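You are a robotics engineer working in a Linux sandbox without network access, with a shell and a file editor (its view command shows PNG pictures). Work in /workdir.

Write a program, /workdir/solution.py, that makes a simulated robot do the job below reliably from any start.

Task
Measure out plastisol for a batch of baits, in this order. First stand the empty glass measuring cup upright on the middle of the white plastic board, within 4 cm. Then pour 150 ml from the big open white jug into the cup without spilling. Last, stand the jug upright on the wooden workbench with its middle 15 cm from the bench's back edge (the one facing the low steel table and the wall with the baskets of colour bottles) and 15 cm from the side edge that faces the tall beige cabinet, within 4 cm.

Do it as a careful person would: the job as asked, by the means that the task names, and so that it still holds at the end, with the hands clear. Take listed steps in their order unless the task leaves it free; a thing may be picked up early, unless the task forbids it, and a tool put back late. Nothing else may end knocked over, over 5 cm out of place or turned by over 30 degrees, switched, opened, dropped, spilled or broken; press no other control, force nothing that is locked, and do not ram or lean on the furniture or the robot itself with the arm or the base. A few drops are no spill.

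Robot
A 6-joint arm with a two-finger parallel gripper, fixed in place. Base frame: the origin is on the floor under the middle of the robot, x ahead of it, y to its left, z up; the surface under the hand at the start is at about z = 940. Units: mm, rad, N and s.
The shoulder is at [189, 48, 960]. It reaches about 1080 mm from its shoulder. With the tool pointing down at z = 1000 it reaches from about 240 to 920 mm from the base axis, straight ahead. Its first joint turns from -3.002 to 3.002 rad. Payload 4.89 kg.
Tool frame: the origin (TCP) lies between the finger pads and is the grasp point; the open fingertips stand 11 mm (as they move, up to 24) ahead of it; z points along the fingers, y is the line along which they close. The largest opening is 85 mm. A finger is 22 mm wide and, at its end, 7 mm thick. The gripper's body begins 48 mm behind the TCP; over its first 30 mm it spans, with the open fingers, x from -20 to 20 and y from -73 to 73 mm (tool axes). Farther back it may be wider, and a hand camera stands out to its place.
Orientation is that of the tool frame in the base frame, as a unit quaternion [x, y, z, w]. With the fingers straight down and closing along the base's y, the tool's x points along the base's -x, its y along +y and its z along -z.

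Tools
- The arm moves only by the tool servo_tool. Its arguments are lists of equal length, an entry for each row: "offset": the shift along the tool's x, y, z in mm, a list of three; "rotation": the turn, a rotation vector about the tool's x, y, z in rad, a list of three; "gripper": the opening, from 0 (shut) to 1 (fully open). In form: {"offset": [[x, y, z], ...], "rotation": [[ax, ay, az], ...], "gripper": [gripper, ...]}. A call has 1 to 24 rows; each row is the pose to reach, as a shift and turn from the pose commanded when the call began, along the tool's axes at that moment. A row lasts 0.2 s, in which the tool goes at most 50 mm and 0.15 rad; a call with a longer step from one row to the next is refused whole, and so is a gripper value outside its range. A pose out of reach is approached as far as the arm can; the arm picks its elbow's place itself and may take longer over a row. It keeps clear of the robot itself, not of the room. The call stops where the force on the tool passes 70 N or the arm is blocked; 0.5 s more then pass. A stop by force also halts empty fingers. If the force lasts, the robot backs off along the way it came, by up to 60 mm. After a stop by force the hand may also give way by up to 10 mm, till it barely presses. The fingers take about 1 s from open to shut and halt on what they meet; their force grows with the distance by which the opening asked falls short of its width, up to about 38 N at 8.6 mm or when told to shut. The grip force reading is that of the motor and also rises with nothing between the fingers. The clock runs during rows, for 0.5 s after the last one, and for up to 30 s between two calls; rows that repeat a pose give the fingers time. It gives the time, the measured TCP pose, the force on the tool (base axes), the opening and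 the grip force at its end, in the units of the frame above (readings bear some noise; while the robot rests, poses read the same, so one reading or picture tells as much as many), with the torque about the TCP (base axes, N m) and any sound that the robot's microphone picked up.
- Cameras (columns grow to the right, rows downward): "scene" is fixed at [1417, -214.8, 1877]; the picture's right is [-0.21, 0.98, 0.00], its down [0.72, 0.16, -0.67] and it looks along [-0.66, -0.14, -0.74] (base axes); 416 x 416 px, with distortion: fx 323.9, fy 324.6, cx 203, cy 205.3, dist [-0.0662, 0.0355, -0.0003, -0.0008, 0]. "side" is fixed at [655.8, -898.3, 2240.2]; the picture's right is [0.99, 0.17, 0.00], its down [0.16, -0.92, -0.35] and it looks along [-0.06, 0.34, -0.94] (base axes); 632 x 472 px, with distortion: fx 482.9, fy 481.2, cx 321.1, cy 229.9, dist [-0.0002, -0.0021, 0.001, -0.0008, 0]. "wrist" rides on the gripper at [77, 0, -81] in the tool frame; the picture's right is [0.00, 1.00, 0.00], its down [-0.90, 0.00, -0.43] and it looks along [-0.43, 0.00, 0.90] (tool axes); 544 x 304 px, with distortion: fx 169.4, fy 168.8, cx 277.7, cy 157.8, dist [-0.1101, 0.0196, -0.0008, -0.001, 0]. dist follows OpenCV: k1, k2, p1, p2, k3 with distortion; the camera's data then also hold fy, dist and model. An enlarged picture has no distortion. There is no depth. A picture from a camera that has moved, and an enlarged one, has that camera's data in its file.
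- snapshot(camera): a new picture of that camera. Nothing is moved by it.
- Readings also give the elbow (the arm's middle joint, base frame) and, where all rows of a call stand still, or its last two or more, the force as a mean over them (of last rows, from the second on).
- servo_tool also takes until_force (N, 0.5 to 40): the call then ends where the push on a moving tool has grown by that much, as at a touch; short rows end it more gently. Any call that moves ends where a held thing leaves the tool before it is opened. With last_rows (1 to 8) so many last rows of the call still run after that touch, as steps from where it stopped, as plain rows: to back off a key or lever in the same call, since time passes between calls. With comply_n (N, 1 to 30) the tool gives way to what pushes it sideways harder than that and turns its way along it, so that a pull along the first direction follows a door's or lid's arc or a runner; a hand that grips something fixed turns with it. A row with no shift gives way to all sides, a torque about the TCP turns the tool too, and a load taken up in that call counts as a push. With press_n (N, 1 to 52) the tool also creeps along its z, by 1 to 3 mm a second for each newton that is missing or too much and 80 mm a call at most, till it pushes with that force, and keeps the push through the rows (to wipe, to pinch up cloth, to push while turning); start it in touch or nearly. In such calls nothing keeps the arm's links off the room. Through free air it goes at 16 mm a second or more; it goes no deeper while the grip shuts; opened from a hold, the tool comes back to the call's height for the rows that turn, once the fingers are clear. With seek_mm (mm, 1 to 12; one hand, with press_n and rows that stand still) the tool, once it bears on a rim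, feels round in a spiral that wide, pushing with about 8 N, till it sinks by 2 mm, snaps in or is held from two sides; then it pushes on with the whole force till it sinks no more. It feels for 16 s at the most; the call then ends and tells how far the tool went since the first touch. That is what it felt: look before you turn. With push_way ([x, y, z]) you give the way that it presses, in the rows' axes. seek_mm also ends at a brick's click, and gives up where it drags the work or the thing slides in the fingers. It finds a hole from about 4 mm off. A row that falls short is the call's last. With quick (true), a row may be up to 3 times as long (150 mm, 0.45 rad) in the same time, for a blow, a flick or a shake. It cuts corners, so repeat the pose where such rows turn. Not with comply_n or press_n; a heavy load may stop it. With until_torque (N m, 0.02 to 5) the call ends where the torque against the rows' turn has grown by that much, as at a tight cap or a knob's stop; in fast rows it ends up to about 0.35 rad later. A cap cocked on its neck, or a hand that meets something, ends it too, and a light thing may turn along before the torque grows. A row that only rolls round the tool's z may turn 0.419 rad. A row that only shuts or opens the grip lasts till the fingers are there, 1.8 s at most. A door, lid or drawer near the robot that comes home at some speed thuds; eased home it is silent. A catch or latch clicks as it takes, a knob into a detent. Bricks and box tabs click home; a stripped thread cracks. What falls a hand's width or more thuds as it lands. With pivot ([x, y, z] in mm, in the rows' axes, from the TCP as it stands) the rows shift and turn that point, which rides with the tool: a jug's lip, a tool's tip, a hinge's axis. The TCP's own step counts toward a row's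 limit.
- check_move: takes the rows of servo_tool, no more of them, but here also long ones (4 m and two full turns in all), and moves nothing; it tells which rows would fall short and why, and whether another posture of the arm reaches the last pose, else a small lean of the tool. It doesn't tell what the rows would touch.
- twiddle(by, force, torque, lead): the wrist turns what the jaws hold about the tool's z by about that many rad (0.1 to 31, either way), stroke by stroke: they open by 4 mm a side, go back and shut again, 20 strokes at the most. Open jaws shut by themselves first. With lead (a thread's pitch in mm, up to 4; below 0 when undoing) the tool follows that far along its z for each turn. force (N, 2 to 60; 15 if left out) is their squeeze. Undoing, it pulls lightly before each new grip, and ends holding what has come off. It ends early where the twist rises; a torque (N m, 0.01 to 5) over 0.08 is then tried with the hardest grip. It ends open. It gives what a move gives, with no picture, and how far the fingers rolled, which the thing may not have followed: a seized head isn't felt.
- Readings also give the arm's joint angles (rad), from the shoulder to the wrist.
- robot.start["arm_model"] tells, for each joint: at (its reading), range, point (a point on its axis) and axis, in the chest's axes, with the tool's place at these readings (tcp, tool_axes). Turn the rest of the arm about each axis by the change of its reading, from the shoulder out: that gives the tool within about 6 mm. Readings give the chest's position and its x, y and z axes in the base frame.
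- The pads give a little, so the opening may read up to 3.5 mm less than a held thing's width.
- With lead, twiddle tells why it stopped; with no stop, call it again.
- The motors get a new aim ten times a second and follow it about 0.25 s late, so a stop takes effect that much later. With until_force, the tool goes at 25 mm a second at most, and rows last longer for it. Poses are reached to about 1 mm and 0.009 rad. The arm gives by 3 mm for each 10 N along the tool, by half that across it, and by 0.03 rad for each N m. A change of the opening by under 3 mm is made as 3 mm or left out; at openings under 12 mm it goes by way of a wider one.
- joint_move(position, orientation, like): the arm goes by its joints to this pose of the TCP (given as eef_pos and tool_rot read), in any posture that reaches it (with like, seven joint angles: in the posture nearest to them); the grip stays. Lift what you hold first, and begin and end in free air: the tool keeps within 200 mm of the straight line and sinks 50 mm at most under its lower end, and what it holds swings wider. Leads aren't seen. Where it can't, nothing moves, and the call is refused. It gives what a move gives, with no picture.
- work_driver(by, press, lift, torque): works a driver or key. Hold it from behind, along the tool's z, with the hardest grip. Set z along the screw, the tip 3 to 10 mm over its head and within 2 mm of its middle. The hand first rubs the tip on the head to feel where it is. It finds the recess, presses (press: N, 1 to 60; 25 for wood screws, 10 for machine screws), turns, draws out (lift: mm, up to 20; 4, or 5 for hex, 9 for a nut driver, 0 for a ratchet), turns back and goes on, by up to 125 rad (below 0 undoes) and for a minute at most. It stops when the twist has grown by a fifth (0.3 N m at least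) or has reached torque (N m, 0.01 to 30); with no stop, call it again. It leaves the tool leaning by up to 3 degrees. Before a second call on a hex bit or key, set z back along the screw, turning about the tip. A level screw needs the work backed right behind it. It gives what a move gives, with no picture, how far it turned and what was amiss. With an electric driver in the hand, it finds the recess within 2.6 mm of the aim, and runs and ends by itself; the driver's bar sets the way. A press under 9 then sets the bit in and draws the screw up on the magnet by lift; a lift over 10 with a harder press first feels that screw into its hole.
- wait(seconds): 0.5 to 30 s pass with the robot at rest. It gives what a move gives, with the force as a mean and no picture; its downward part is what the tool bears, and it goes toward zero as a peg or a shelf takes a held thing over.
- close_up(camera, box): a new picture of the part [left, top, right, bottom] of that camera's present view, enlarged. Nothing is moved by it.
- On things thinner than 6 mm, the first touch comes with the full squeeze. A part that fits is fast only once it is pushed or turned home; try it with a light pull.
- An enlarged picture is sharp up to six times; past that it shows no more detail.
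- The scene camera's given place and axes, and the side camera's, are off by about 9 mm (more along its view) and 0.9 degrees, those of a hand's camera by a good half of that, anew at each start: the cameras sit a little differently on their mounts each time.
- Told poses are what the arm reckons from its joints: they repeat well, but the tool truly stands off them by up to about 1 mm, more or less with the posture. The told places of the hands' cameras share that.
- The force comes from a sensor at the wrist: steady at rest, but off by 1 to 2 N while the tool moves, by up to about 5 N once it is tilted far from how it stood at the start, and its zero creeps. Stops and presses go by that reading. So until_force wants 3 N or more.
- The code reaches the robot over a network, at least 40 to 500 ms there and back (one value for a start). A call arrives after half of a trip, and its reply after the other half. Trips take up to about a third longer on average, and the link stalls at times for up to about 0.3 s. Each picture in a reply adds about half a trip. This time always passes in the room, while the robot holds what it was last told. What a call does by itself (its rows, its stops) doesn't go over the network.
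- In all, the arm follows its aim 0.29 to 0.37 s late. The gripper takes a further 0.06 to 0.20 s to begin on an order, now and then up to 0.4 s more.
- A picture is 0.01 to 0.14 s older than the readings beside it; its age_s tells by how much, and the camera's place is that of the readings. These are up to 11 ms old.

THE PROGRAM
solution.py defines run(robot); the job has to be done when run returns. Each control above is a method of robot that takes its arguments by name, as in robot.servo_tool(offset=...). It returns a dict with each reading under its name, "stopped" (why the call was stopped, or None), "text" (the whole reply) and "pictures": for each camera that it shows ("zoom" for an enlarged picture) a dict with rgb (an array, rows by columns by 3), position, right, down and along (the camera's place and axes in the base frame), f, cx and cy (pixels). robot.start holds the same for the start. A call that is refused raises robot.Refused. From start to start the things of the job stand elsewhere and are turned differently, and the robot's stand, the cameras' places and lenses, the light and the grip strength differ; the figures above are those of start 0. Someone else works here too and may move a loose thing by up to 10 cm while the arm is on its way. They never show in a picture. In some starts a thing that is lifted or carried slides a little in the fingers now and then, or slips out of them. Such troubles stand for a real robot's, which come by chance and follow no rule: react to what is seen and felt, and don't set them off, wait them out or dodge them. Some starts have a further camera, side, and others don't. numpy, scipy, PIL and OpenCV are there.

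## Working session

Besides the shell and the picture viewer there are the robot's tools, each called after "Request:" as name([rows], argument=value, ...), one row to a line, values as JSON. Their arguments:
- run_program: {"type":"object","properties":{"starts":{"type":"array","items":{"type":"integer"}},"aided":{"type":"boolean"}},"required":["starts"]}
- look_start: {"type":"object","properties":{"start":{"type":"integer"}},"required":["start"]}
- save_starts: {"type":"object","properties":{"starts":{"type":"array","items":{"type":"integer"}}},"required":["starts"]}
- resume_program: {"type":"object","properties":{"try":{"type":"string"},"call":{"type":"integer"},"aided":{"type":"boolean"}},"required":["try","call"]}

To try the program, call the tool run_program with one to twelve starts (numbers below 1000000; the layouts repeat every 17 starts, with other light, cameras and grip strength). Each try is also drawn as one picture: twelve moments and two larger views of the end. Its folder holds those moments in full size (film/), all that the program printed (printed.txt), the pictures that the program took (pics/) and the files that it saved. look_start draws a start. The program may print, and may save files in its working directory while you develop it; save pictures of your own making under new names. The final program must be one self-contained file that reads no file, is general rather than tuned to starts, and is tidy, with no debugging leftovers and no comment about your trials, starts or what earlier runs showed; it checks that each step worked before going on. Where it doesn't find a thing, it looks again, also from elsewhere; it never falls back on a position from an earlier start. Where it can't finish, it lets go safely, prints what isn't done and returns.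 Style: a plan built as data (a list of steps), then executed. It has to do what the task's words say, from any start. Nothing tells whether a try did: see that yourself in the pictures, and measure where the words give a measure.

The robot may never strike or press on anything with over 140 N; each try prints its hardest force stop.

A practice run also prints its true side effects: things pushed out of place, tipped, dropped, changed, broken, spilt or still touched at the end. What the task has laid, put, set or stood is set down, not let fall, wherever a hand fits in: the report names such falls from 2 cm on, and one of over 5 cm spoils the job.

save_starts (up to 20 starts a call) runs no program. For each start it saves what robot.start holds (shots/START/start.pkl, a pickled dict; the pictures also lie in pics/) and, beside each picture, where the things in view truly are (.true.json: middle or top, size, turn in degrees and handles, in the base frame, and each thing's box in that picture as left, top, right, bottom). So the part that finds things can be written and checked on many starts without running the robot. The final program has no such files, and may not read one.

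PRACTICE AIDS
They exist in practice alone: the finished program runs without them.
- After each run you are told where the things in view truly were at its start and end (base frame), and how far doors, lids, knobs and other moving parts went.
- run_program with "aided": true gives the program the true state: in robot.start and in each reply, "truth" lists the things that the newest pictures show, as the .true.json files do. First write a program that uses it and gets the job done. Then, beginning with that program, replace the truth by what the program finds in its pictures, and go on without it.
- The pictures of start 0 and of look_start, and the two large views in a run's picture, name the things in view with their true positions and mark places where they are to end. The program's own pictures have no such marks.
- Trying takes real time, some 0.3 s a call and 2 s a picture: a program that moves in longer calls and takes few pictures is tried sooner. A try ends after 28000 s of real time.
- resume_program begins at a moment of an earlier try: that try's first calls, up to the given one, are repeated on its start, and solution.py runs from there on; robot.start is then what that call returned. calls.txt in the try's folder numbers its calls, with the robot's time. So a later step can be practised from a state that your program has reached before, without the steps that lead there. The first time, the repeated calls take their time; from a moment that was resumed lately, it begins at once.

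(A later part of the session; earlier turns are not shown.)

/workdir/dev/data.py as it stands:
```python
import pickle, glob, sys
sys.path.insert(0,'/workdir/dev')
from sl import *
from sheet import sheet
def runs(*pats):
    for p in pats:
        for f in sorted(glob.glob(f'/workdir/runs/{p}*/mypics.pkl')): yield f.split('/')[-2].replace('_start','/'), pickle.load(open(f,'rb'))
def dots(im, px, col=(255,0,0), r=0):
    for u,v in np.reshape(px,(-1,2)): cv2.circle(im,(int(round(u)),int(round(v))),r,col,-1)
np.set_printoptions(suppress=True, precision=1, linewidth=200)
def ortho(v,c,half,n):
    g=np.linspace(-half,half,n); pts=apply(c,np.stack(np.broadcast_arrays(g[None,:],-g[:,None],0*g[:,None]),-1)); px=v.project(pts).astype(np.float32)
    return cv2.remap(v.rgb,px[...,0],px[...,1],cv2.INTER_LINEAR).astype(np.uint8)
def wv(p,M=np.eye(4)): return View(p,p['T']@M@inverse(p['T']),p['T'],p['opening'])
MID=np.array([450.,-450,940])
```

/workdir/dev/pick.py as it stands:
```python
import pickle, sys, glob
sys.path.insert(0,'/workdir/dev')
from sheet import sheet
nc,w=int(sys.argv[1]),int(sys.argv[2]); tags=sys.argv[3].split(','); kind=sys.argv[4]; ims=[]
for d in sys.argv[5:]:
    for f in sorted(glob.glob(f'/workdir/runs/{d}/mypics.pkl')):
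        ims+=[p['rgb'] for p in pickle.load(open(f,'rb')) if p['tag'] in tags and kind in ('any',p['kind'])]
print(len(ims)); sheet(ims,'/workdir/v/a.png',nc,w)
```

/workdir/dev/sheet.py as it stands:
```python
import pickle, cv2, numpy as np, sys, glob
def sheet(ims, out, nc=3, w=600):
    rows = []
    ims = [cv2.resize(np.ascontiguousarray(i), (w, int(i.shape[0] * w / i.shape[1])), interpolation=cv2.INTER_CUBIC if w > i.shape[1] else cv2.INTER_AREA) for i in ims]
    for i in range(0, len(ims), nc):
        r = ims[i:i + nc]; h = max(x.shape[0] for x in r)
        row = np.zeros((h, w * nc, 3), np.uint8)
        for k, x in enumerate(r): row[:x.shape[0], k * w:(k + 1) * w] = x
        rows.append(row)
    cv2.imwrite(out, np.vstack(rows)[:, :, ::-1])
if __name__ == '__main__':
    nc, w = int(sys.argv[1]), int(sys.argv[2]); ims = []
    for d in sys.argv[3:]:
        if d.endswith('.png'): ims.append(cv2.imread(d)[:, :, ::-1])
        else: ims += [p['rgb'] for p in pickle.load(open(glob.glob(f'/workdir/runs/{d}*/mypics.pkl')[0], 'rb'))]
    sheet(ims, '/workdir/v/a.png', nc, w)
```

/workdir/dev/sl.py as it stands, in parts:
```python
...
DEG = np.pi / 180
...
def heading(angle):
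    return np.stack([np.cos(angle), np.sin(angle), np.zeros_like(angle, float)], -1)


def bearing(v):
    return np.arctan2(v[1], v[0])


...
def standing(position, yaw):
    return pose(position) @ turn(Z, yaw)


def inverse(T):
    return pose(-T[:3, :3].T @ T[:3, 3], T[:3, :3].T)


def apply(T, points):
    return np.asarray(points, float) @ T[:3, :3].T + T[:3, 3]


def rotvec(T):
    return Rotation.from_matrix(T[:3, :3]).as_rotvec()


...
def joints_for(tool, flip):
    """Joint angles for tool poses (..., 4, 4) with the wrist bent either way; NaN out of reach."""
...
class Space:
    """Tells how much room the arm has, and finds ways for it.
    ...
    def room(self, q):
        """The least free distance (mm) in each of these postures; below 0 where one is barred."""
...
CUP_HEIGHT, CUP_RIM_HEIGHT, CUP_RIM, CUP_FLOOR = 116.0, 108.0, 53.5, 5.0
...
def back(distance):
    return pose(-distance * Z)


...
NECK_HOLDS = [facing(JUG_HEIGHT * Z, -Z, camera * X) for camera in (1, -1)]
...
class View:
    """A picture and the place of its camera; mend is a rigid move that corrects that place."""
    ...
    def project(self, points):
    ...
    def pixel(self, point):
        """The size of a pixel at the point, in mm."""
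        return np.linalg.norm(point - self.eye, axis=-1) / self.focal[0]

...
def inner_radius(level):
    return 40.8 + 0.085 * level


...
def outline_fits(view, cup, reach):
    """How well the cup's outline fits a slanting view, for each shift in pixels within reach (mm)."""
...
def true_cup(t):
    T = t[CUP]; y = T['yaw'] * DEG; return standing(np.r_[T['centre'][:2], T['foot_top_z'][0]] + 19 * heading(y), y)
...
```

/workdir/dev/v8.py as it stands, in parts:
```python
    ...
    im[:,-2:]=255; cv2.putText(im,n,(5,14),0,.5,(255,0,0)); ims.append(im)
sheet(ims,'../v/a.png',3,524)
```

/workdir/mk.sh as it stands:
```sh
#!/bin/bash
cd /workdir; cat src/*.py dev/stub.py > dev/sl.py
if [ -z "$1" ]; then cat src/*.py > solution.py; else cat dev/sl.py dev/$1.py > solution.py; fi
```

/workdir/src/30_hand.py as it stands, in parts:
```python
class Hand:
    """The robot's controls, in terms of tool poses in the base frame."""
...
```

Request:
run_program(starts=[34,36,37,38,39,40,41,42], aided=true)

```text
start 34: the program ran to its end; ended at 140 s after 104 calls; force stops 0; side effects: none; picture: runs/041_start34/film.png
truly, at the start (base frame, mm): measuring cup middle [270.0, -500.0, 998.0], turned 0.0 degrees; white board top [680.0, -372.0, 950.0], turned 0.0 degrees; plastisol jug middle [261.0, -314.0, 1084.0], turned 4.0 degrees; workbench top top [670.0, -630.0, 940.0], turned 0.0 degrees
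truly, at the end (base frame, mm): measuring cup middle [674.0, -365.0, 1009.0], turned -48.0 degrees; white board top [680.0, -372.0, 950.0], turned 0.0 degrees; plastisol jug middle [261.0, -314.0, 1084.0], turned 4.0 degrees; workbench top top [670.0, -630.0, 940.0], turned 0.0 degrees
 B23 b73 j64 c28 b44 c73 c87 [cup e[-2. -0.] 2 t17] c32 w6.2 W6.3 b76 c93 c97 [cup e[ 1. -3.] 0 t50] afar 2.6 j75 j80 m88 h89 [jug e[ 1. -1.] 1 t55] Could not bring the jug over the cup: a pose was out of reach.
j74 j79 m88 h89 [jug e[ 1. -1.] 0 t70] Could not bring the jug over the cup: a pose was out of reach.
j75 j80 m85 h88 [jug e[ 1. -1.] 0 t85] Could not bring the jug over the cup: a pose was out of reach.
j74 j80 m87 h90 [jug e[ 1. -1.] 0 t100] Could not bring the jug over the cup: a pose was out of reach.
j75 j80 m89 h89 [jug e[ 1. -1.] 0 t115] Could not bring the jug over the cup: a pose was out of reach.
j74 j80 m88 h90 [jug e[ 1. -1.] 0 t130] Could not bring the jug over the cup: a pose was out of reach.
Not done: bring the jug over the cup; pour 150 ml into the cup; stand the jug 15 cm from the bench's back and side edges; check both places and take the hand away.
t140 bench [ 178. -256.] board [ 680. -373.]

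start 36: the program ran to its end; ended at 202 s after 141 calls; force stops 0; side effects: none; picture: runs/041_start36/film.png
truly, at the start (base frame, mm): measuring cup middle [370.0, -500.0, 998.0], turned 0.0 degrees; white board top [780.0, -372.0, 950.0], turned 0.0 degrees; plastisol jug middle [387.0, -324.0, 1084.0], turned 7.0 degrees; workbench top top [770.0, -630.0, 940.0], turned 0.0 degrees
truly, at the end (base frame, mm): measuring cup middle [784.0, -364.0, 1009.0], turned -122.0 degrees; white board top [780.0, -372.0, 950.0], turned 0.0 degrees; plastisol jug middle [430.0, -404.0, 1084.0], turned -165.0 degrees; workbench top top [770.0, -630.0, 940.0], turned 0.0 degrees
 B17 b75 j52 c12 b27 c63 c85 [cup e[-2.  0.] 1 t17] c33 w6.1 W6.2 b74 c87 c97 [cup e[-3. -1.] -1 t58] afar 2.6 j70 j78 m90 h90 [jug e[-1. -0.] -0 t61] j73 w37.6 W6.1 j62 j71 m87 h90 [jug e[0. 2.] 0 t92] j48 w16.7 W6.7 (sag 1,0 r88/2,14) (sag 5,9 r90/5,16) (sag 8,0 r74/8,17) afar 2.6 d0.00 
POUR az 140 cam -129 el 33 cupyaw -123 trip 0.20 grip 30 t133 |100 0 0 0 |101 0 0 0 |102 0 0 0 |104 0 0 0 |105 0 0 0 |106 25+46(g36/0.4) 47+15(g48/0.9) 71+11(g73/1.1) |107 88+14(g88/1.5) 107+9(g106/1.3) |108 122+13(g122/1.4) 128+13(g130/1.0) 133+13(g135/1.1) 138+12(g139/1.1) stop150 END 149+0(g149/0.8) (sag 8,3 r73/8,16) (sag 8,0 r90/9,17) j59 j69 m90 h92 [jug e[-2. -0.] 0 t197] b73 c89 c97 [cup e[-3. -1.] 0 t199] Done: about 149 ml poured; the cup stands 3 mm and the jug 4 mm from their places.
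t202 bench [ 280. -254.] board [ 775. -372.]

start 37: the program ran to its end; ended at 196 s after 141 calls; force stops 0; side effects: none; picture: runs/041_start37/film.png
truly, at the start (base frame, mm): measuring cup middle [370.0, -550.0, 998.0], turned 0.0 degrees; white board top [780.0, -422.0, 950.0], turned 0.0 degrees; plastisol jug middle [394.0, -376.0, 1084.0], turned 7.0 degrees; workbench top top [770.0, -680.0, 940.0], turned 0.0 degrees
truly, at the end (base frame, mm): measuring cup middle [780.0, -413.0, 1009.0], turned -90.0 degrees; white board top [780.0, -422.0, 950.0], turned 0.0 degrees; plastisol jug middle [429.0, -455.0, 1084.0], turned -165.0 degrees; workbench top top [770.0, -680.0, 940.0], turned 0.0 degrees
 B15 b66 j55 c12 b42 c68 c79 [cup e[-2. -0.] 0 t20] c27 w5.9 W6.2 b72 c86 c97 [cup e[-2. -2.] 1 t59] afar 2.8 j67 j76 m87 h89 [jug e[-2. -2.] 0 t62] j66 w37.6 W7.0 j55 j67 m82 h85 [jug e[-1.  1.] -0 t93] j47 w16.7 W5.8 (sag 0,-9 r87/2,15) (sag 0,-6 r89/1,16) (sag 2,3 r52/2,16) afar 2.5 d0.00 
POUR az 105 cam 14 el 47 cupyaw -89 trip 0.20 grip 40 t132 |102 0 0 0 |103 0 0 0 |104 0 0 0 |105 0 0 0 |106 0 0 1 |107 5 69+30(g68/0.8) 104+22(g105/0.7) 110+20(g109/0.8) 116+18(g115/0.5) 122+17(g116/0.2) 127+15(g128/0.6) 133+14(g138/0.2) 136+13(g128/0.3) stop150 END 148+0(g148/0.7) (sag 2,3 r54/2,16) Could not stand the jug 15 cm from the bench's back and side edges: a pose was out of reach.
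(sag 2,0 r87/3,15) j55 j66 m85 h90 [jug e[-3. -1.] -0 t190] b71 c88 c97 [cup e[-2. -2.] 1 t193] Done: about 148 ml poured; the cup stands 4 mm and the jug 3 mm from their places.
t196 bench [ 277. -306.] board [ 778. -422.]

start 38: the program ran to its end; ended at 179 s after 147 calls; force stops 0; side effects: none; picture: runs/041_start38/film.png
truly, at the start (base frame, mm): measuring cup middle [370.0, -500.0, 998.0], turned 0.0 degrees; white board top [780.0, -372.0, 950.0], turned 0.0 degrees; plastisol jug middle [364.0, -325.0, 1084.0], turned -77.0 degrees; workbench top top [770.0, -630.0, 940.0], turned 0.0 degrees
truly, at the end (base frame, mm): measuring cup middle [778.0, -362.0, 1009.0], turned -58.0 degrees; white board top [780.0, -372.0, 950.0], turned 0.0 degrees; plastisol jug middle [431.0, -405.0, 1084.0], turned -165.0 degrees; workbench top top [770.0, -630.0, 940.0], turned 0.0 degrees
 B17 b74 j53 c20 b27 c61 c85 [cup e[-1. -1.] 0 t17] c33 w5.9 W6.0 b71 c91 c97 [cup e[ 0. -3.] -0 t51] afar 2.4 j71 j78 m90 h70 [jug e[ 0. -3.] 1 t55] j70 w37.5 W5.3 j63 j72 m89 h91 [jug e[-2. -2.] 0 t81] j49 w16.8 W5.2 (sag 0,-9 r87/2,15) (sag 5,6 r90/6,19) (sag 5,0 r65/6,18) afar 2.1 d0.11 
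POUR az 105 cam 2 el 62 cupyaw -58 trip 0.15 grip 27 t112 |102 0 0 0 |103 0 0 0 |104 0 0 0 |105 0 0 0 |106 0 0 0 |108 0 9 31+8(g28/0.2) |109 40+12(g37/0.3) 56+9(g67/0.1) |110 71+14(g71/0.4) 88+10(g88/0.2) |111 111+13(g115/0.2) 131+10(g133/0.3) 134+10(g139/0.1) 137+9(g138/0.3) 139+8(g139/0.3) 141+7(g141/0.2) 145+7(g146/0.3) stop150 END 147+0(g132/0.5) (sag 5,-3 r68/6,19) (sag 6,6 r89/7,20) j60 j69 m89 h94 [jug e[-2. -1.] 0 t174] b72 c91 c97 [cup e[-1. -3.] -0 t176] Done: about 147 ml poured; the cup stands 6 mm and the jug 1 mm from their places.
t179 bench [ 278. -256.] board [ 777. -373.]

start 39: the program ran to its end; ended at 196 s after 155 calls; force stops 0; side effects: none; picture: runs/041_start39/film.png
truly, at the start (base frame, mm): measuring cup middle [320.0, -550.0, 998.0], turned 0.0 degrees; white board top [730.0, -422.0, 950.0], turned 0.0 degrees; plastisol jug middle [349.0, -374.0, 1084.0], turned -93.0 degrees; workbench top top [720.0, -680.0, 940.0], turned 0.0 degrees
truly, at the end (base frame, mm): measuring cup middle [741.0, -416.0, 1009.0], turned -125.0 degrees; white board top [730.0, -422.0, 950.0], turned 0.0 degrees; plastisol jug middle [379.0, -453.0, 1084.0], turned -165.0 degrees; workbench top top [720.0, -680.0, 940.0], turned 0.0 degrees
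 B21 b74 j55 c15 b46 c65 c76 [cup e[-2. -0.] 0 t16] c17 Could not stand the cup on the middle of the board: the fingers missed the cup.
b36 c41 c54 b44 c71 c82 [cup e[0. 0.] 0 t42] c23 w6.1 W5.9 b72 c88 c95 [cup e[-3. -3.] 1 t71] afar 2.5 j62 j70 m94 h79 [jug e[-3. -1.] 0 t73] j69 w37.7 W6.4 j53 j61 m90 h90 [jug e[-1.  0.] 0 t106] j43 w16.8 W5.9 (sag 1,0 r87/2,14) (sag 0,-6 r87/2,14) (sag 2,6 r59/2,15) afar 2.5 d0.02 
POUR az 145 cam -126 el 44 cupyaw -124 trip 0.05 grip 41 t141 |102 0 0 0 |103 0 0 0 |104 0 0 0 |105 0 0 0 |106 0 0 0 |107 5 68+38(g67/1.8) 97+23(g96/1.7) 123+17(g123/1.7) 129+17(g129/1.8) 134+16(g133/1.4) 139+15(g139/1.3) stop150 END 147+0(g143/1.4) (sag 1,-9 r58/2,15) (sag 1,-3 r85/2,15) j52 j60 m85 h90 [jug e[-3. -2.] -0 t191] b74 c87 c95 [cup e[-3. -2.] 1 t194] Done: about 147 ml poured; the cup stands 6 mm and the jug 3 mm from their places.
t196 bench [ 228. -302.] board [ 727. -422.]

start 40: the program ran to its end; ended at 190 s after 147 calls; force stops 0; side effects: none; picture: runs/041_start40/film.png
truly, at the start (base frame, mm): measuring cup middle [320.0, -500.0, 998.0], turned 0.0 degrees; white board top [730.0, -372.0, 950.0], turned 0.0 degrees; plastisol jug middle [407.0, -336.0, 1084.0], turned 3.0 degrees; workbench top top [720.0, -630.0, 940.0], turned 0.0 degrees
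truly, at the end (base frame, mm): measuring cup middle [735.0, -382.0, 1009.0], turned 148.0 degrees; white board top [730.0, -372.0, 950.0], turned 0.0 degrees; plastisol jug middle [382.0, -406.0, 1084.0], turned -164.0 degrees; workbench top top [720.0, -630.0, 940.0], turned 0.0 degrees
 B24 b70 j52 c22 b26 c73 c85 [cup e[ 0. -1.] 2 t16] c35 w6.3 W5.3 b80 c92 c97 [cup e[-0.  1.] -0 t55] afar 2.6 j69 j77 m93 h94 [jug e[1. 1.] 0 t57] j67 w37.5 W5.9 j64 j71 m85 h90 [jug e[1. 1.] 0 t96] j58 w16.8 W3.9 (sag 0,-3 r90/1,14) (sag 0,-9 r90/2,15) (sag 1,-3 r91/2,15) afar 2.7 d0.02 
POUR az 195 cam 104 el 66 cupyaw 148 trip 0.10 grip 25 t131 |102 0 0 0 |103 0 0 0 |104 0 0 0 |105 0 0 0 |106 0 0 0 |108 4 50+23(g62/0.6) 55+12(g64/0.0) |109 84+17(g108/0.2) 105+13(g43/0.2) |110 119+14(g110/0.3) 133+10(g133/0.7) 138+9(g142/0.5) 142+9(g145/0.7) stop150 END 146+0(g123/0.4) (sag 0,-9 r89/2,15) (sag 0,-9 r85/2,15) j63 j71 m90 h93 [jug e[-1. -2.] 0 t185] b76 c91 c97 [cup e[-0. -0.] -0 t187] Done: about 146 ml poured; the cup stands 7 mm and the jug 3 mm from their places.
t190 bench [ 231. -257.] board [ 731. -373.]

start 41: the program ran to its end; ended at 192 s after 170 calls; force stops 0; side effects: none; picture: runs/041_start41/film.png
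truly, at the start (base frame, mm): measuring cup middle [270.0, -450.0, 998.0], turned 0.0 degrees; white board top [680.0, -322.0, 950.0], turned 0.0 degrees; plastisol jug middle [287.0, -286.0, 1084.0], turned 17.0 degrees; workbench top top [670.0, -580.0, 940.0], turned 0.0 degrees; black stonefly middle [289.0, -656.0, 947.0], turned 50.0 degrees; black stonefly middle [301.0, -695.0, 947.0], turned 55.0 degrees; brown stonefly middle [342.0, -650.0, 947.0], turned 170.0 degrees
truly, at the end (base frame, mm): measuring cup middle [681.0, -313.0, 1009.0], turned -81.0 degrees; white board top [680.0, -322.0, 950.0], turned 0.0 degrees; plastisol jug middle [334.0, -352.0, 1084.0], turned -150.0 degrees; workbench top top [670.0, -580.0, 940.0], turned 0.0 degrees; plastic board middle [680.0, -322.0, 945.0], turned 0.0 degrees
 B23 b68 j64 c32 b29 c65 c81 [cup e[-1. -1.] 0 t15] c25 w6.0 W6.2 b62 c85 c97 [cup e[ 0. -4.] 1 t47] afar 3.3 j65 j78 m61 h47 [jug e[ 2. -2.] 1 t51] j61 w37.6 Could not bring the jug over the cup: stopped in row 4: the held thing left the tool; the commanded pose is now the measured one.
j60 j79 m67 h51 [jug e[ 2. -3.] 1 t73] j61 w37.6 W5.2 j59 j69 m41 h17 j54 j73 m69 h68 [jug e[0. 2.] 0 t102] j52 w16.8 W5.3 (sag -1,0 r77/2,15) (sag 0,-9 r83/2,15) (sag 0,-9 r89/2,16) afar 3.3 d0.00 
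POUR az 185 cam -85 el 35 cupyaw -80 trip 0.05 grip 28 t136 |102 0 0 0 |103 0 0 0 |104 0 0 0 |105 0 0 0 |106 0 0 0 |108 4 33+18(g34/0.5) 41+10(g41/0.9) |109 50+14(g49/0.9) 62+10(g62/1.4) |110 70+13(g70/1.1) 86+12(g86/1.9) |111 100+17(g101/1.9) 118+14(g118/2.0) 132+10(g132/1.8) 135+9(g135/1.9) 139+9(g139/1.8) 141+8(g141/1.9) 144+8(g143/1.8) stop150 END 149+0(g146/1.4) (sag 0,-9 r88/2,15) (sag 1,-3 r82/2,15) j45 j64 m48 h48 [jug e[-1. -3.] -0 t188] b66 c88 c97 [cup e[ 0. -4.] 1 t190] Done: about 149 ml poured; the cup stands 6 mm and the jug 3 mm from their places.
t192 bench [ 184. -202.] board [ 680. -322.]

start 42: the program ran to its end; ended at 236 s after 167 calls; force stops 0; side effects: none; picture: runs/041_start42/film.png
truly, at the start (base frame, mm): measuring cup middle [370.0, -500.0, 998.0], turned 0.0 degrees; white board top [780.0, -372.0, 950.0], turned 0.0 degrees; plastisol jug middle [474.0, -336.0, 1084.0], turned 12.0 degrees; workbench top top [770.0, -630.0, 940.0], turned 0.0 degrees
truly, at the end (base frame, mm): measuring cup middle [791.0, -371.0, 1009.0], turned -158.0 degrees; white board top [780.0, -372.0, 950.0], turned 0.0 degrees; plastisol jug middle [432.0, -405.0, 1084.0], turned -165.0 degrees; workbench top top [770.0, -630.0, 940.0], turned 0.0 degrees
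 B22 b62 j59 c17 b19 c61 c82 [cup e[-0. -0.] 0 t19] c24 w6.0 W5.8 b75 c91 c97 [cup e[-3. -1.] 0 t63] afar 2.8 j64 j72 m93 h91 [jug e[-1.  0.] 0 t66] j60 w37.6 W5.5 j62 j70 m88 h91 [jug e[0. 2.] -0 t100] j50 w16.8 W6.9 (sag 0,-9 r89/2,15) (sag 1,-3 r90/2,15) (sag 1,-6 r62/2,15) afar 2.7 d0.00 
POUR az 110 cam -158 el 35 cupyaw -158 trip 0.30 grip 30 t140 |100 0 0 0 |101 0 0 0 |102 0 0 0 |103 0 0 0 |104 0 0 0 |105 2 9 19+2(g18/1.9) |106 19+0(g18/2.1) 19+0(g18/2.1) 19+0(g18/2.1) |108 19+0(g18/2.0) 19+0(g18/2.2) 19+0(g18/2.1) |109 19+0(g18/1.9) 19+0(g18/1.9) 19+0(g18/1.9) |110 19+0(g18/2.0) 19+0(g18/2.0) 19+0(g18/2.0) |111 19+0(g18/2.1) 19+0(g18/2.1) 19+0(g18/2.1) |112 19+0(g18/0.0) 132+34(g133/1.1) stop165 END 157+0(g155/1.1) (sag 1,-9 r63/2,15) (sag 2,-3 r89/4,16) j58 j68 m82 h91 [jug e[-2.  0.] -0 t229] b75 c89 c96 [cup e[-2. -1.] 0 t232] Done: about 157 ml poured; the cup stands 7 mm and the jug 2 mm from their places.
t235 bench [ 280. -256.] board [ 785. -372.]
```

```bash
cd /workdir/dev; cat > t5.py <<'E'
from data import *
np.set_printoptions(precision=2)
L=pickle.load(open('/workdir/runs/041_start34/log.pkl','rb'))
for l in L[37:42]: print(l['name'],l['time'],l['T'][:3,3].round(),l['joint angles'],l['stopped'])
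L=pickle.load(open('/workdir/runs/041_start37/log.pkl','rb')); k=max(i for i,l in enumerate(L) if l['tag']=='back')
for l in L[k:k+8]: print(l['name'],l['time'],l['T'][:3,3].round(),l['joint angles'],l['stopped'])
L=pickle.load(open('/workdir/runs/041_start39/log.pkl','rb'))
for l in L[11:22]: print(l['name'],l['tag'],l['time'],l['T'][:3,3].round(),true_cup(l['truth'])[:3,3].round(),l['opening'])
E
python t5.py; python pick.py 5 380 end any '040*' '041*'
```

```text
servo_tool 57.1 [ 250. -373. 1318.] [-1.459, -0.009, 0.0, 1.073, 0.874, 1.513, 0.283] None
joint_move 58.8 [ 258. -344. 1306.] [-1.414, -0.134, 0.0, 1.243, 1.012, 1.539, 0.988] None
servo_tool 60.9 [ 261. -327. 1295.] [-1.384, -0.202, 0.0, 1.339, 1.089, 1.56, 1.405] None
wait 62.1 [ 261. -327. 1295.] [-1.384, -0.202, 0.0, 1.339, 1.089, 1.56, 1.405] None
servo_tool 63.2 [ 261. -327. 1295.] [-1.384, -0.202, 0.0, 1.339, 1.089, 1.56, 1.405] None
servo_tool 163.8 [ 789. -481. 1232.] [-0.552, 0.709, 0.0, 0.922, 0.44, -2.3, -0.232] None
snapshot None [ 789. -481. 1232.] None None
servo_tool 165.7 [ 791. -481. 1234.] [-0.557, 0.703, 0.0, 0.969, 0.548, -2.274, -0.293] None
servo_tool 170.1 [ 479. -466. 1240.] [-1.468, 0.168, 0.0, 1.941, 2.115, -0.257, 1.578] None
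servo_tool 171.7 [ 480. -463. 1240.] [-1.48, 0.099, 0.0, 1.888, 2.131, -0.009, 1.714] None
wait 172.9 [ 480. -463. 1240.] [-1.48, 0.099, 0.0, 1.888, 2.131, -0.009, 1.714] None
servo_tool 175.5 [ 305. -487. 1228.] [-1.73, 0.115, 0.0, 1.375, 0.941, 0.705, 0.892] None
snapshot None [ 305. -487. 1228.] None None
snapshot cup None [ 293. -513. 1219.] [ 339. -550.  940.] None
close_up cup None [ 293. -513. 1219.] [ 339. -550.  940.] None
servo_tool cup 18.9 [ 293. -513. 1219.] [ 339. -550.  940.] 38.3
joint_move cup 20.6 [ 295. -534. 1192.] [ 339. -550.  940.] 38.3
joint_move cup 22.4 [ 298. -553. 1164.] [ 339. -550.  940.] 38.3
joint_move cup 24.2 [ 300. -572. 1133.] [ 339. -550.  940.] 38.3
joint_move cup 25.9 [ 302. -587. 1101.] [ 339. -550.  940.] 38.3
wait cup 27.0 [ 302. -587. 1101.] [ 339. -550.  940.] 38.3
snapshot near cup None [ 302. -587. 1101.] [ 339. -550.  940.] None
servo_tool near cup 31.3 [ 308. -583. 1017.] [ 427. -513.  940.] 38.3
servo_tool near cup 33.0 [ 308. -583. 1017.] [ 427. -513.  940.] 0.0
11
```

View /workdir/v/a.png

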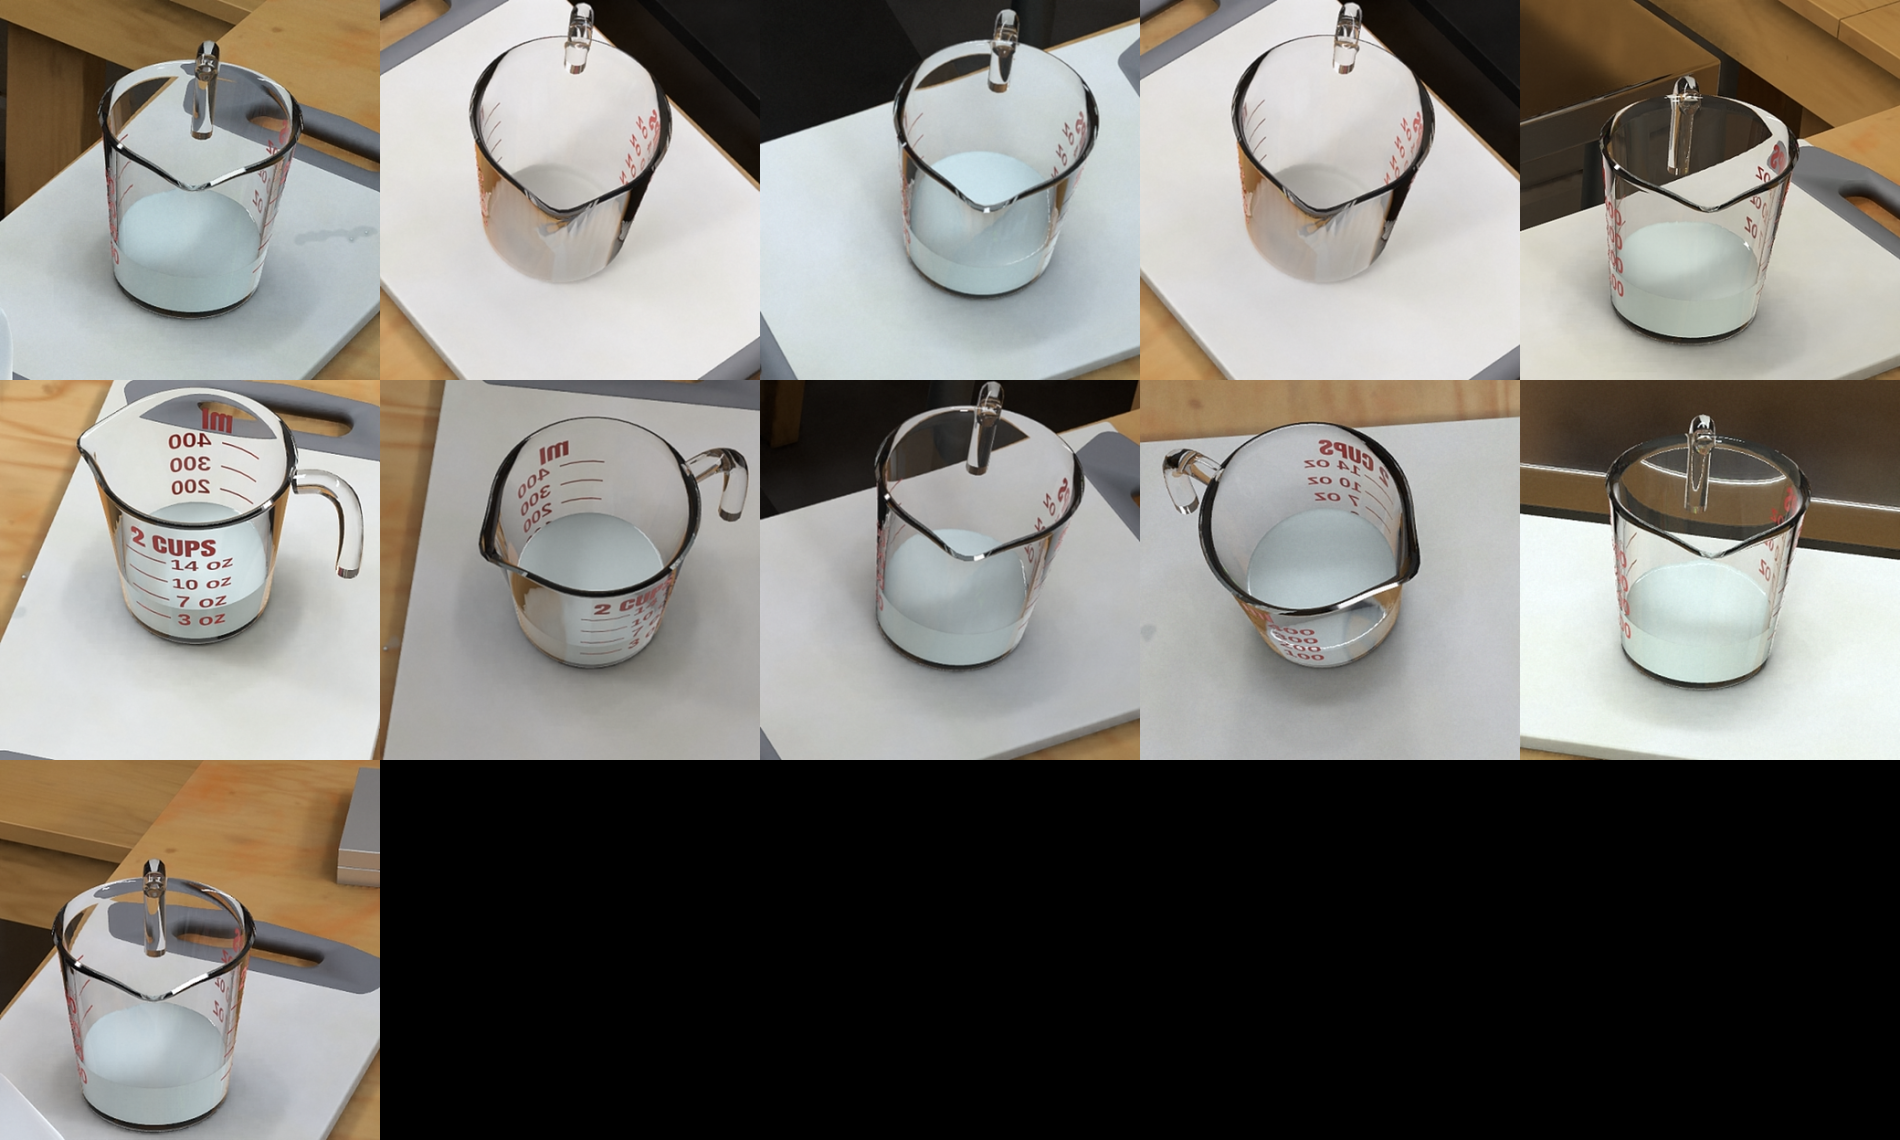

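```bash
cd /workdir/dev; cat > v10.py <<'E'
from data import *
ims=[]
for n,P in runs(*sys.argv[2:]):
    F=[p for p in P if p['tag'] in ('pour','back','end')][-int(sys.argv[1]):]
    for p in F:
        im=p['rgb'].copy(); cv2.putText(im,n+' '+p['tag']+(' %.1f %.0f+%.0f'%p['est'] if 'est' in p else ''),(5,16),0,.55,(255,0,0)); ims.append(im)
sheet(ims,'../v/a.png',5,390)
E
python v10.py 10 040_start33 041_start40
```

```text
(no output)
```

View /workdir/v/a.png

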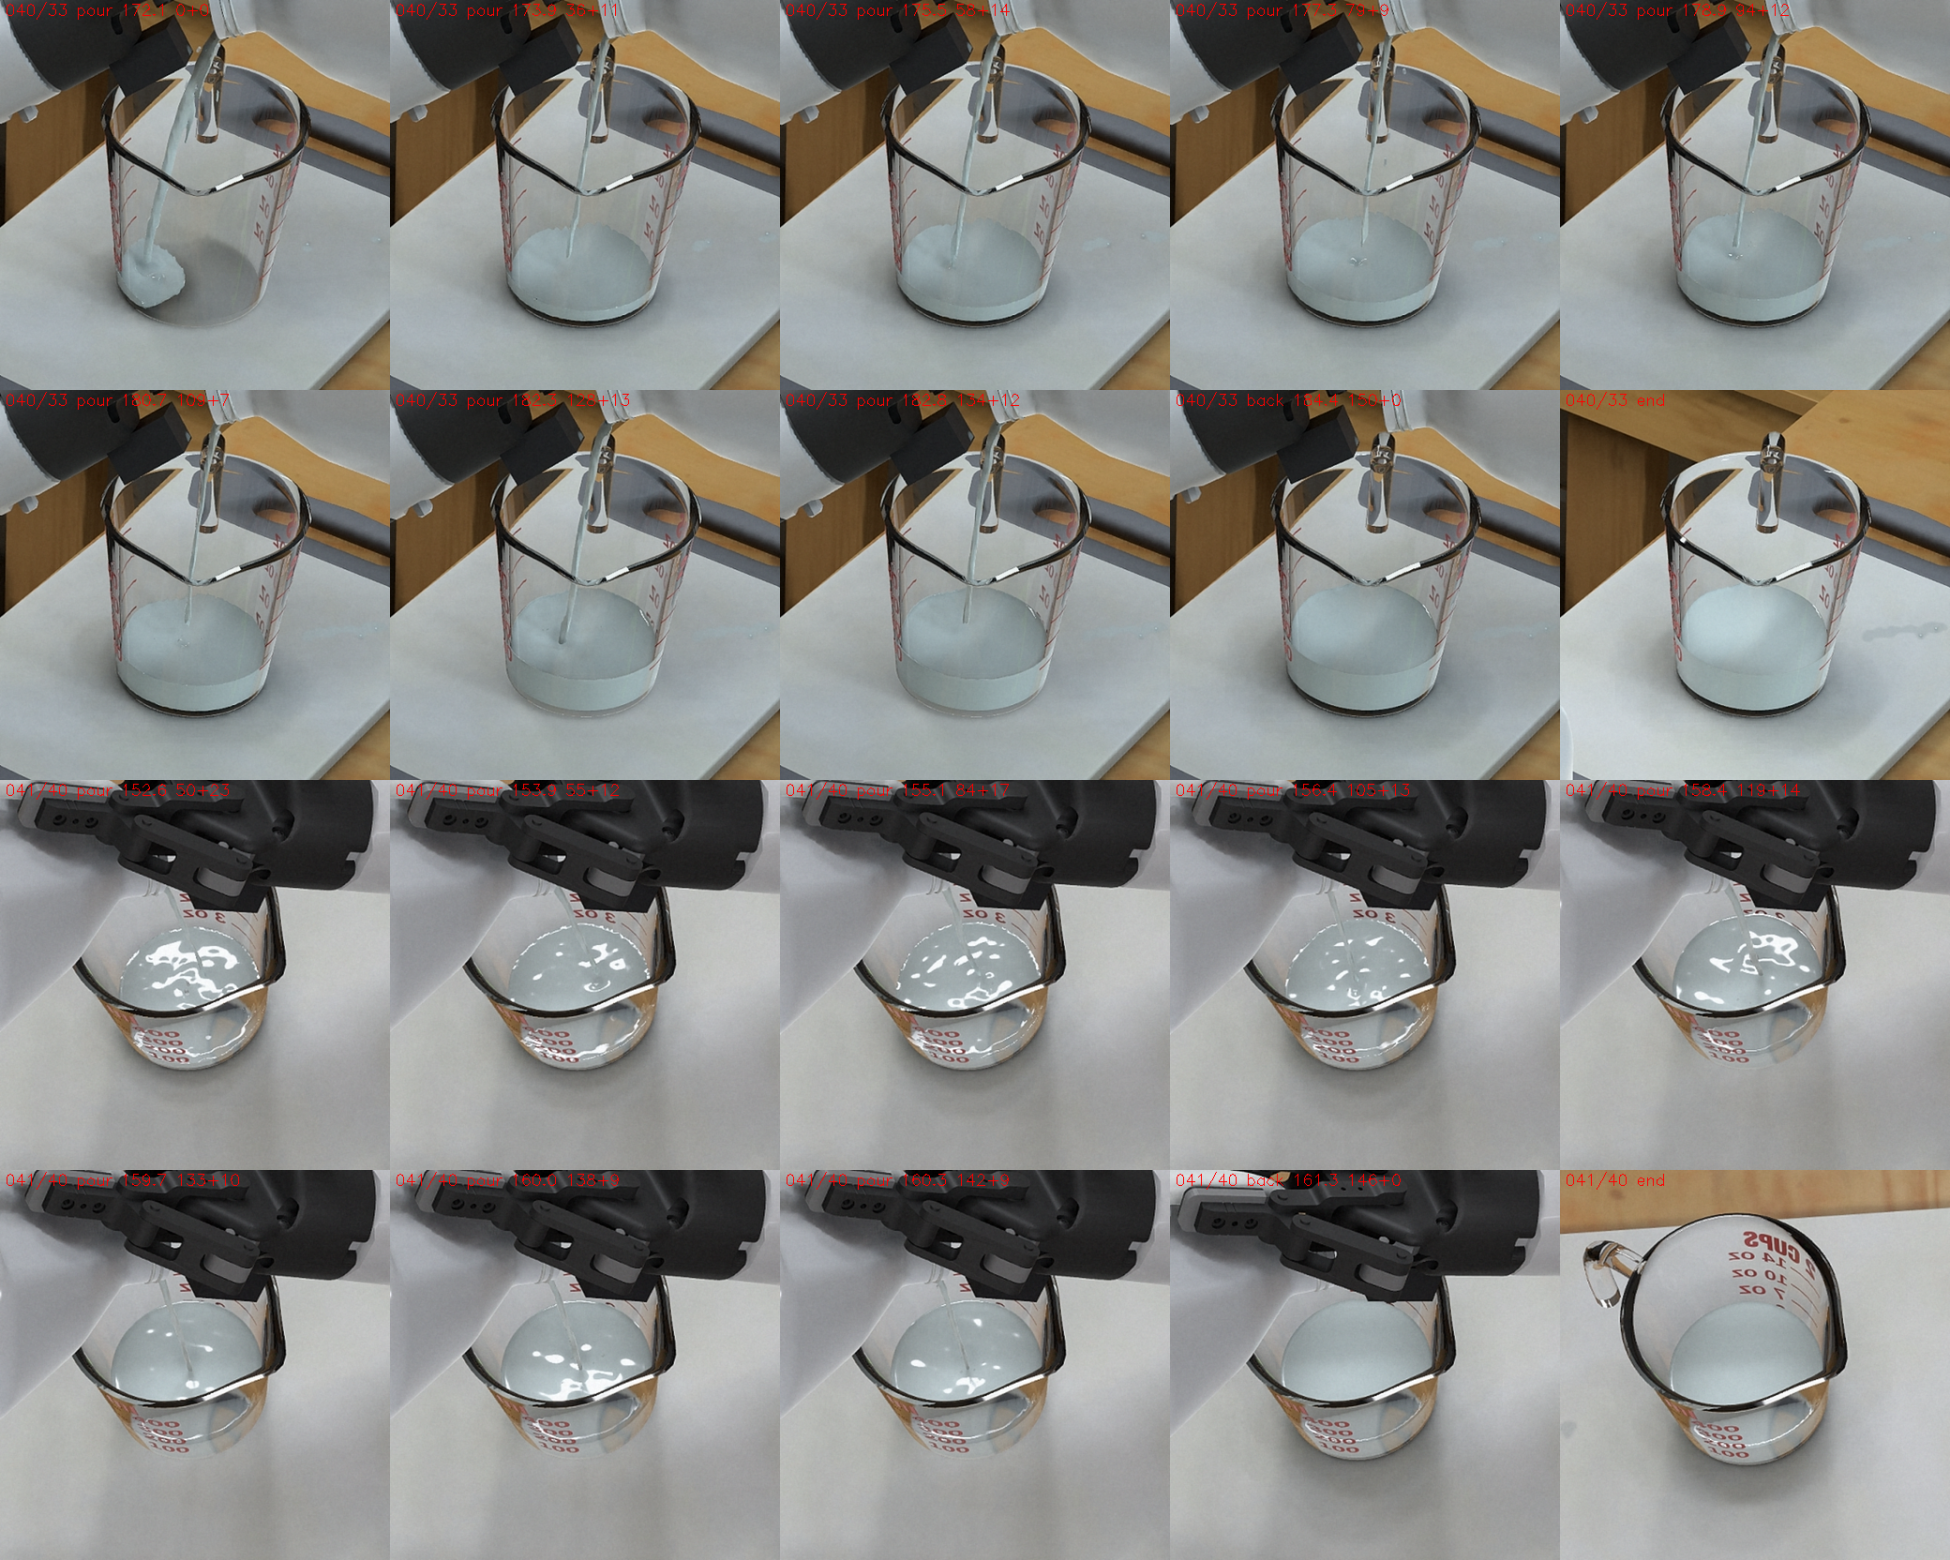

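```bash
cd /workdir/dev; cat > v11.py <<'E'
from data import *
ims=[]
for n,P in runs(*sys.argv[1:]):
    e=[p for p in P if p['tag']=='end'][0]; c=e['cup']; v=View(e)
    p0=[p for p in P if p['tag']=='empty'][0]; cp=[p for p in P if p['tag']=='back'][-1]
    def off(v,c): f=outline_fits(v,c,45); return np.array(np.unravel_index(np.argmax(f), f.shape))[::-1]-len(f)//2, f.max()
    o,f=off(v,c); print(n,'end',o,round(f,1),'empty',off(View(p0),c),'end px',v.project(c[:3,3]),View(p0).project(c[:3,3]), 'mm/px %.2f'%v.pixel(c[:3,3]))
    floor=apply(c,CUP_FLOOR*Z); ang=bearing(v.eye-floor)+np.linspace(-90,270,900)*DEG; lv=np.arange(-14,70,.2)[::-1,None,None]
    px=(v.project(floor+inner_radius(lv)*heading(ang)+lv*Z)+o).astype(np.float32)
    im=cv2.remap(e['rgb'],px[...,0],px[...,1],cv2.INTER_CUBIC); m=np.median(im,(0,1)); im=np.uint8(np.clip((im-m)*2+150,0,255)).copy()
    for z in (0,18.6,27.1,35.4): im[int((70-z)*5)-1,::5]=(0,0,255)
    cv2.putText(im,n,(5,16),0,.55,(255,0,0)); ims.append(im)
sheet(ims,'../v/a.png',2,900)
E
python v11.py 041_start37 041_start38 041_start40 040_start35
```

```text
041/37 end [  0 -45] 3.1 empty (array([  0, -47]), np.float32(2.5246923)) end px [213.7 276. ] [213.7 276. ] mm/px 0.54
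041/38 end [ 22 -14] 2.9 empty (array([ 21, -12]), np.float32(1.8573151)) end px [206.5 255.2] [206.5 255.2] mm/px 0.54
041/40 end [-22 -12] 2.9 empty (array([-20, -12]), np.float32(2.0274086)) end px [223.2 248.2] [222.9 243.8] mm/px 0.55
040/35 end [37 -7] 3.1 empty (array([37, -8]), np.float32(3.0781875)) end px [200.  272.9] [200.  272.9] mm/px 0.55
```

View /workdir/v/a.png

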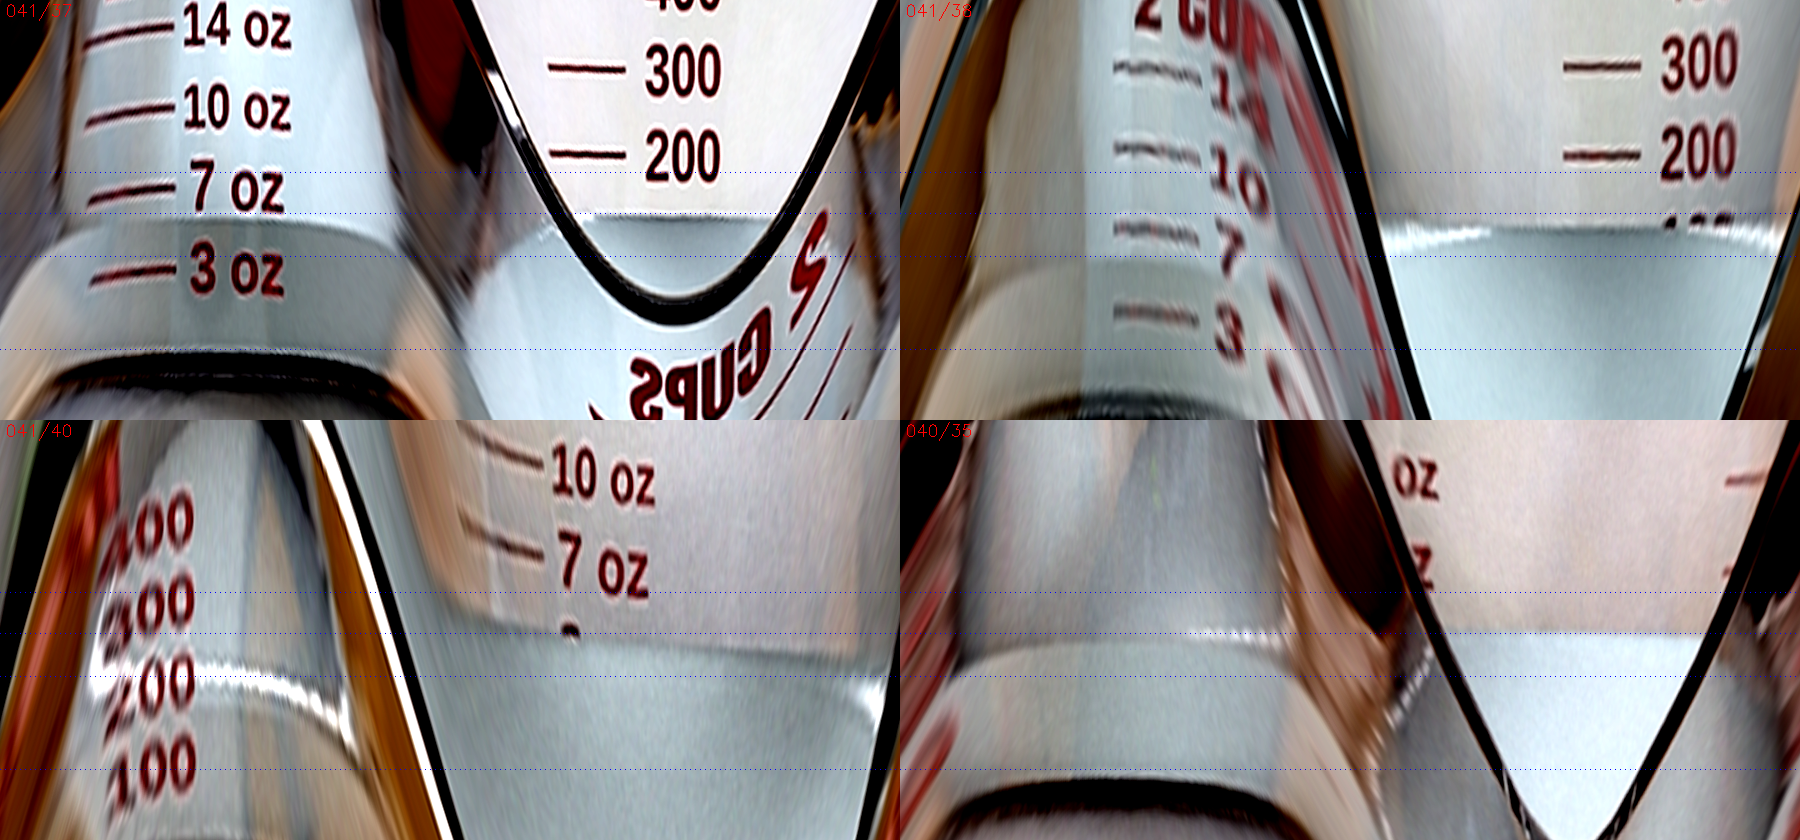

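```bash
cd /workdir; cat > dev/e21.py <<'E'
def run(robot):
    hand = Hand(robot); np.set_printoptions(suppress=True, precision=2); sp = Space([], [], 62); shown = 0
    def ok(T):
        D = inverse(hand.tool) @ T; r = robot.check_move(offset=[D[:3, 3].tolist()], rotation=[rotvec(D).tolist()], gripper=[0.7]); return r['text']
    T = standing([262, -315, 940], 5 * DEG) @ NECK_HOLDS[0] @ back(60); print(ok(T)); good = ok(hand.tool); print(good)
    for z in (1228, 1258, 1288, 1330):
        for x in (200, 262, 320):
            out = []
            for yaw in (5, 185):
                lo, hi = -420, -200
                for k in range(6):
                    y = (lo + hi) / 2; T = standing([x, y, z - 288], yaw * DEG) @ NECK_HOLDS[0]
                    if ok(T) == good: lo = y
                    else: hi = y
                q = joints_for(standing([x, lo, z - 288], yaw * DEG) @ NECK_HOLDS[0], 1); out.append((round(lo), round(sp.room(q)[0]), q[:3].round(2).tolist()))
            print(z, x, out)
E
./mk.sh e21
```

```text
(no output)
```

Request:
run_program(starts=[34], aided=true)

```text
start 34: the program ran to its end; ended at 21 s after 146 calls; force stops 0; side effects: none; picture: runs/042_start34/film.png
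truly, at the start (base frame, mm): measuring cup middle [270.0, -500.0, 998.0], turned 0.0 degrees; white board top [680.0, -372.0, 950.0], turned 0.0 degrees; plastisol jug middle [261.0, -314.0, 1084.0], turned 4.0 degrees; workbench top top [670.0, -630.0, 940.0], turned 0.0 degrees
truly, at the end (base frame, mm): measuring cup middle [270.0, -500.0, 998.0], turned 0.0 degrees; white board top [680.0, -372.0, 950.0], turned 0.0 degrees; plastisol jug middle [261.0, -314.0, 1084.0], turned 4.0 degrees; workbench top top [670.0, -630.0, 940.0], turned 0.0 degrees
would fall short: row 1 (row 1: the arm would meet the robot's body; short by 120.0 mm and 1.204 rad; no clear posture reaches the last pose from here; it does with the tool turned by [0.262, 0.017, 0.0] rad about the base axes)
every row is in reach
1228 200 [(-338, 19, [-1.55, -0.33, 1.62]), (-338, 19, [-1.55, -0.33, 1.62])]
1228 262 [(-262, 34, [-1.33, -0.41, 1.67]), (-262, 34, [-1.33, -0.41, 1.67])]
1228 320 [(-203, 37, [-1.08, -0.41, 1.67]), (-203, 37, [-1.08, -0.41, 1.67])]
1258 200 [(-386, 16, [-1.56, -0.2, 1.45]), (-386, 16, [-1.56, -0.2, 1.45])]
1258 262 [(-313, 29, [-1.37, -0.29, 1.51]), (-313, 29, [-1.37, -0.29, 1.51])]
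1258 320 [(-241, 31, [-1.14, -0.33, 1.54]), (-241, 31, [-1.14, -0.33, 1.54])]
1288 200 [(-403, 11, [-1.56, -0.14, 1.32]), (-403, 11, [-1.56, -0.14, 1.32])]
1288 262 [(-334, 25, [-1.38, -0.22, 1.38]), (-334, 25, [-1.38, -0.22, 1.38])]
1288 320 [(-262, 27, [-1.16, -0.27, 1.42]), (-262, 27, [-1.16, -0.27, 1.42])]
1330 200 [(-420, 10, [-1.56, -0.05, 1.12]), (-420, 10, [-1.56, -0.05, 1.12])]
1330 262 [(-344, 21, [-1.38, -0.16, 1.21]), (-344, 21, [-1.38, -0.16, 1.21])]
1330 320 [(-269, 24, [-1.17, -0.21, 1.26]), (-269, 24, [-1.17, -0.21, 1.26])]
```

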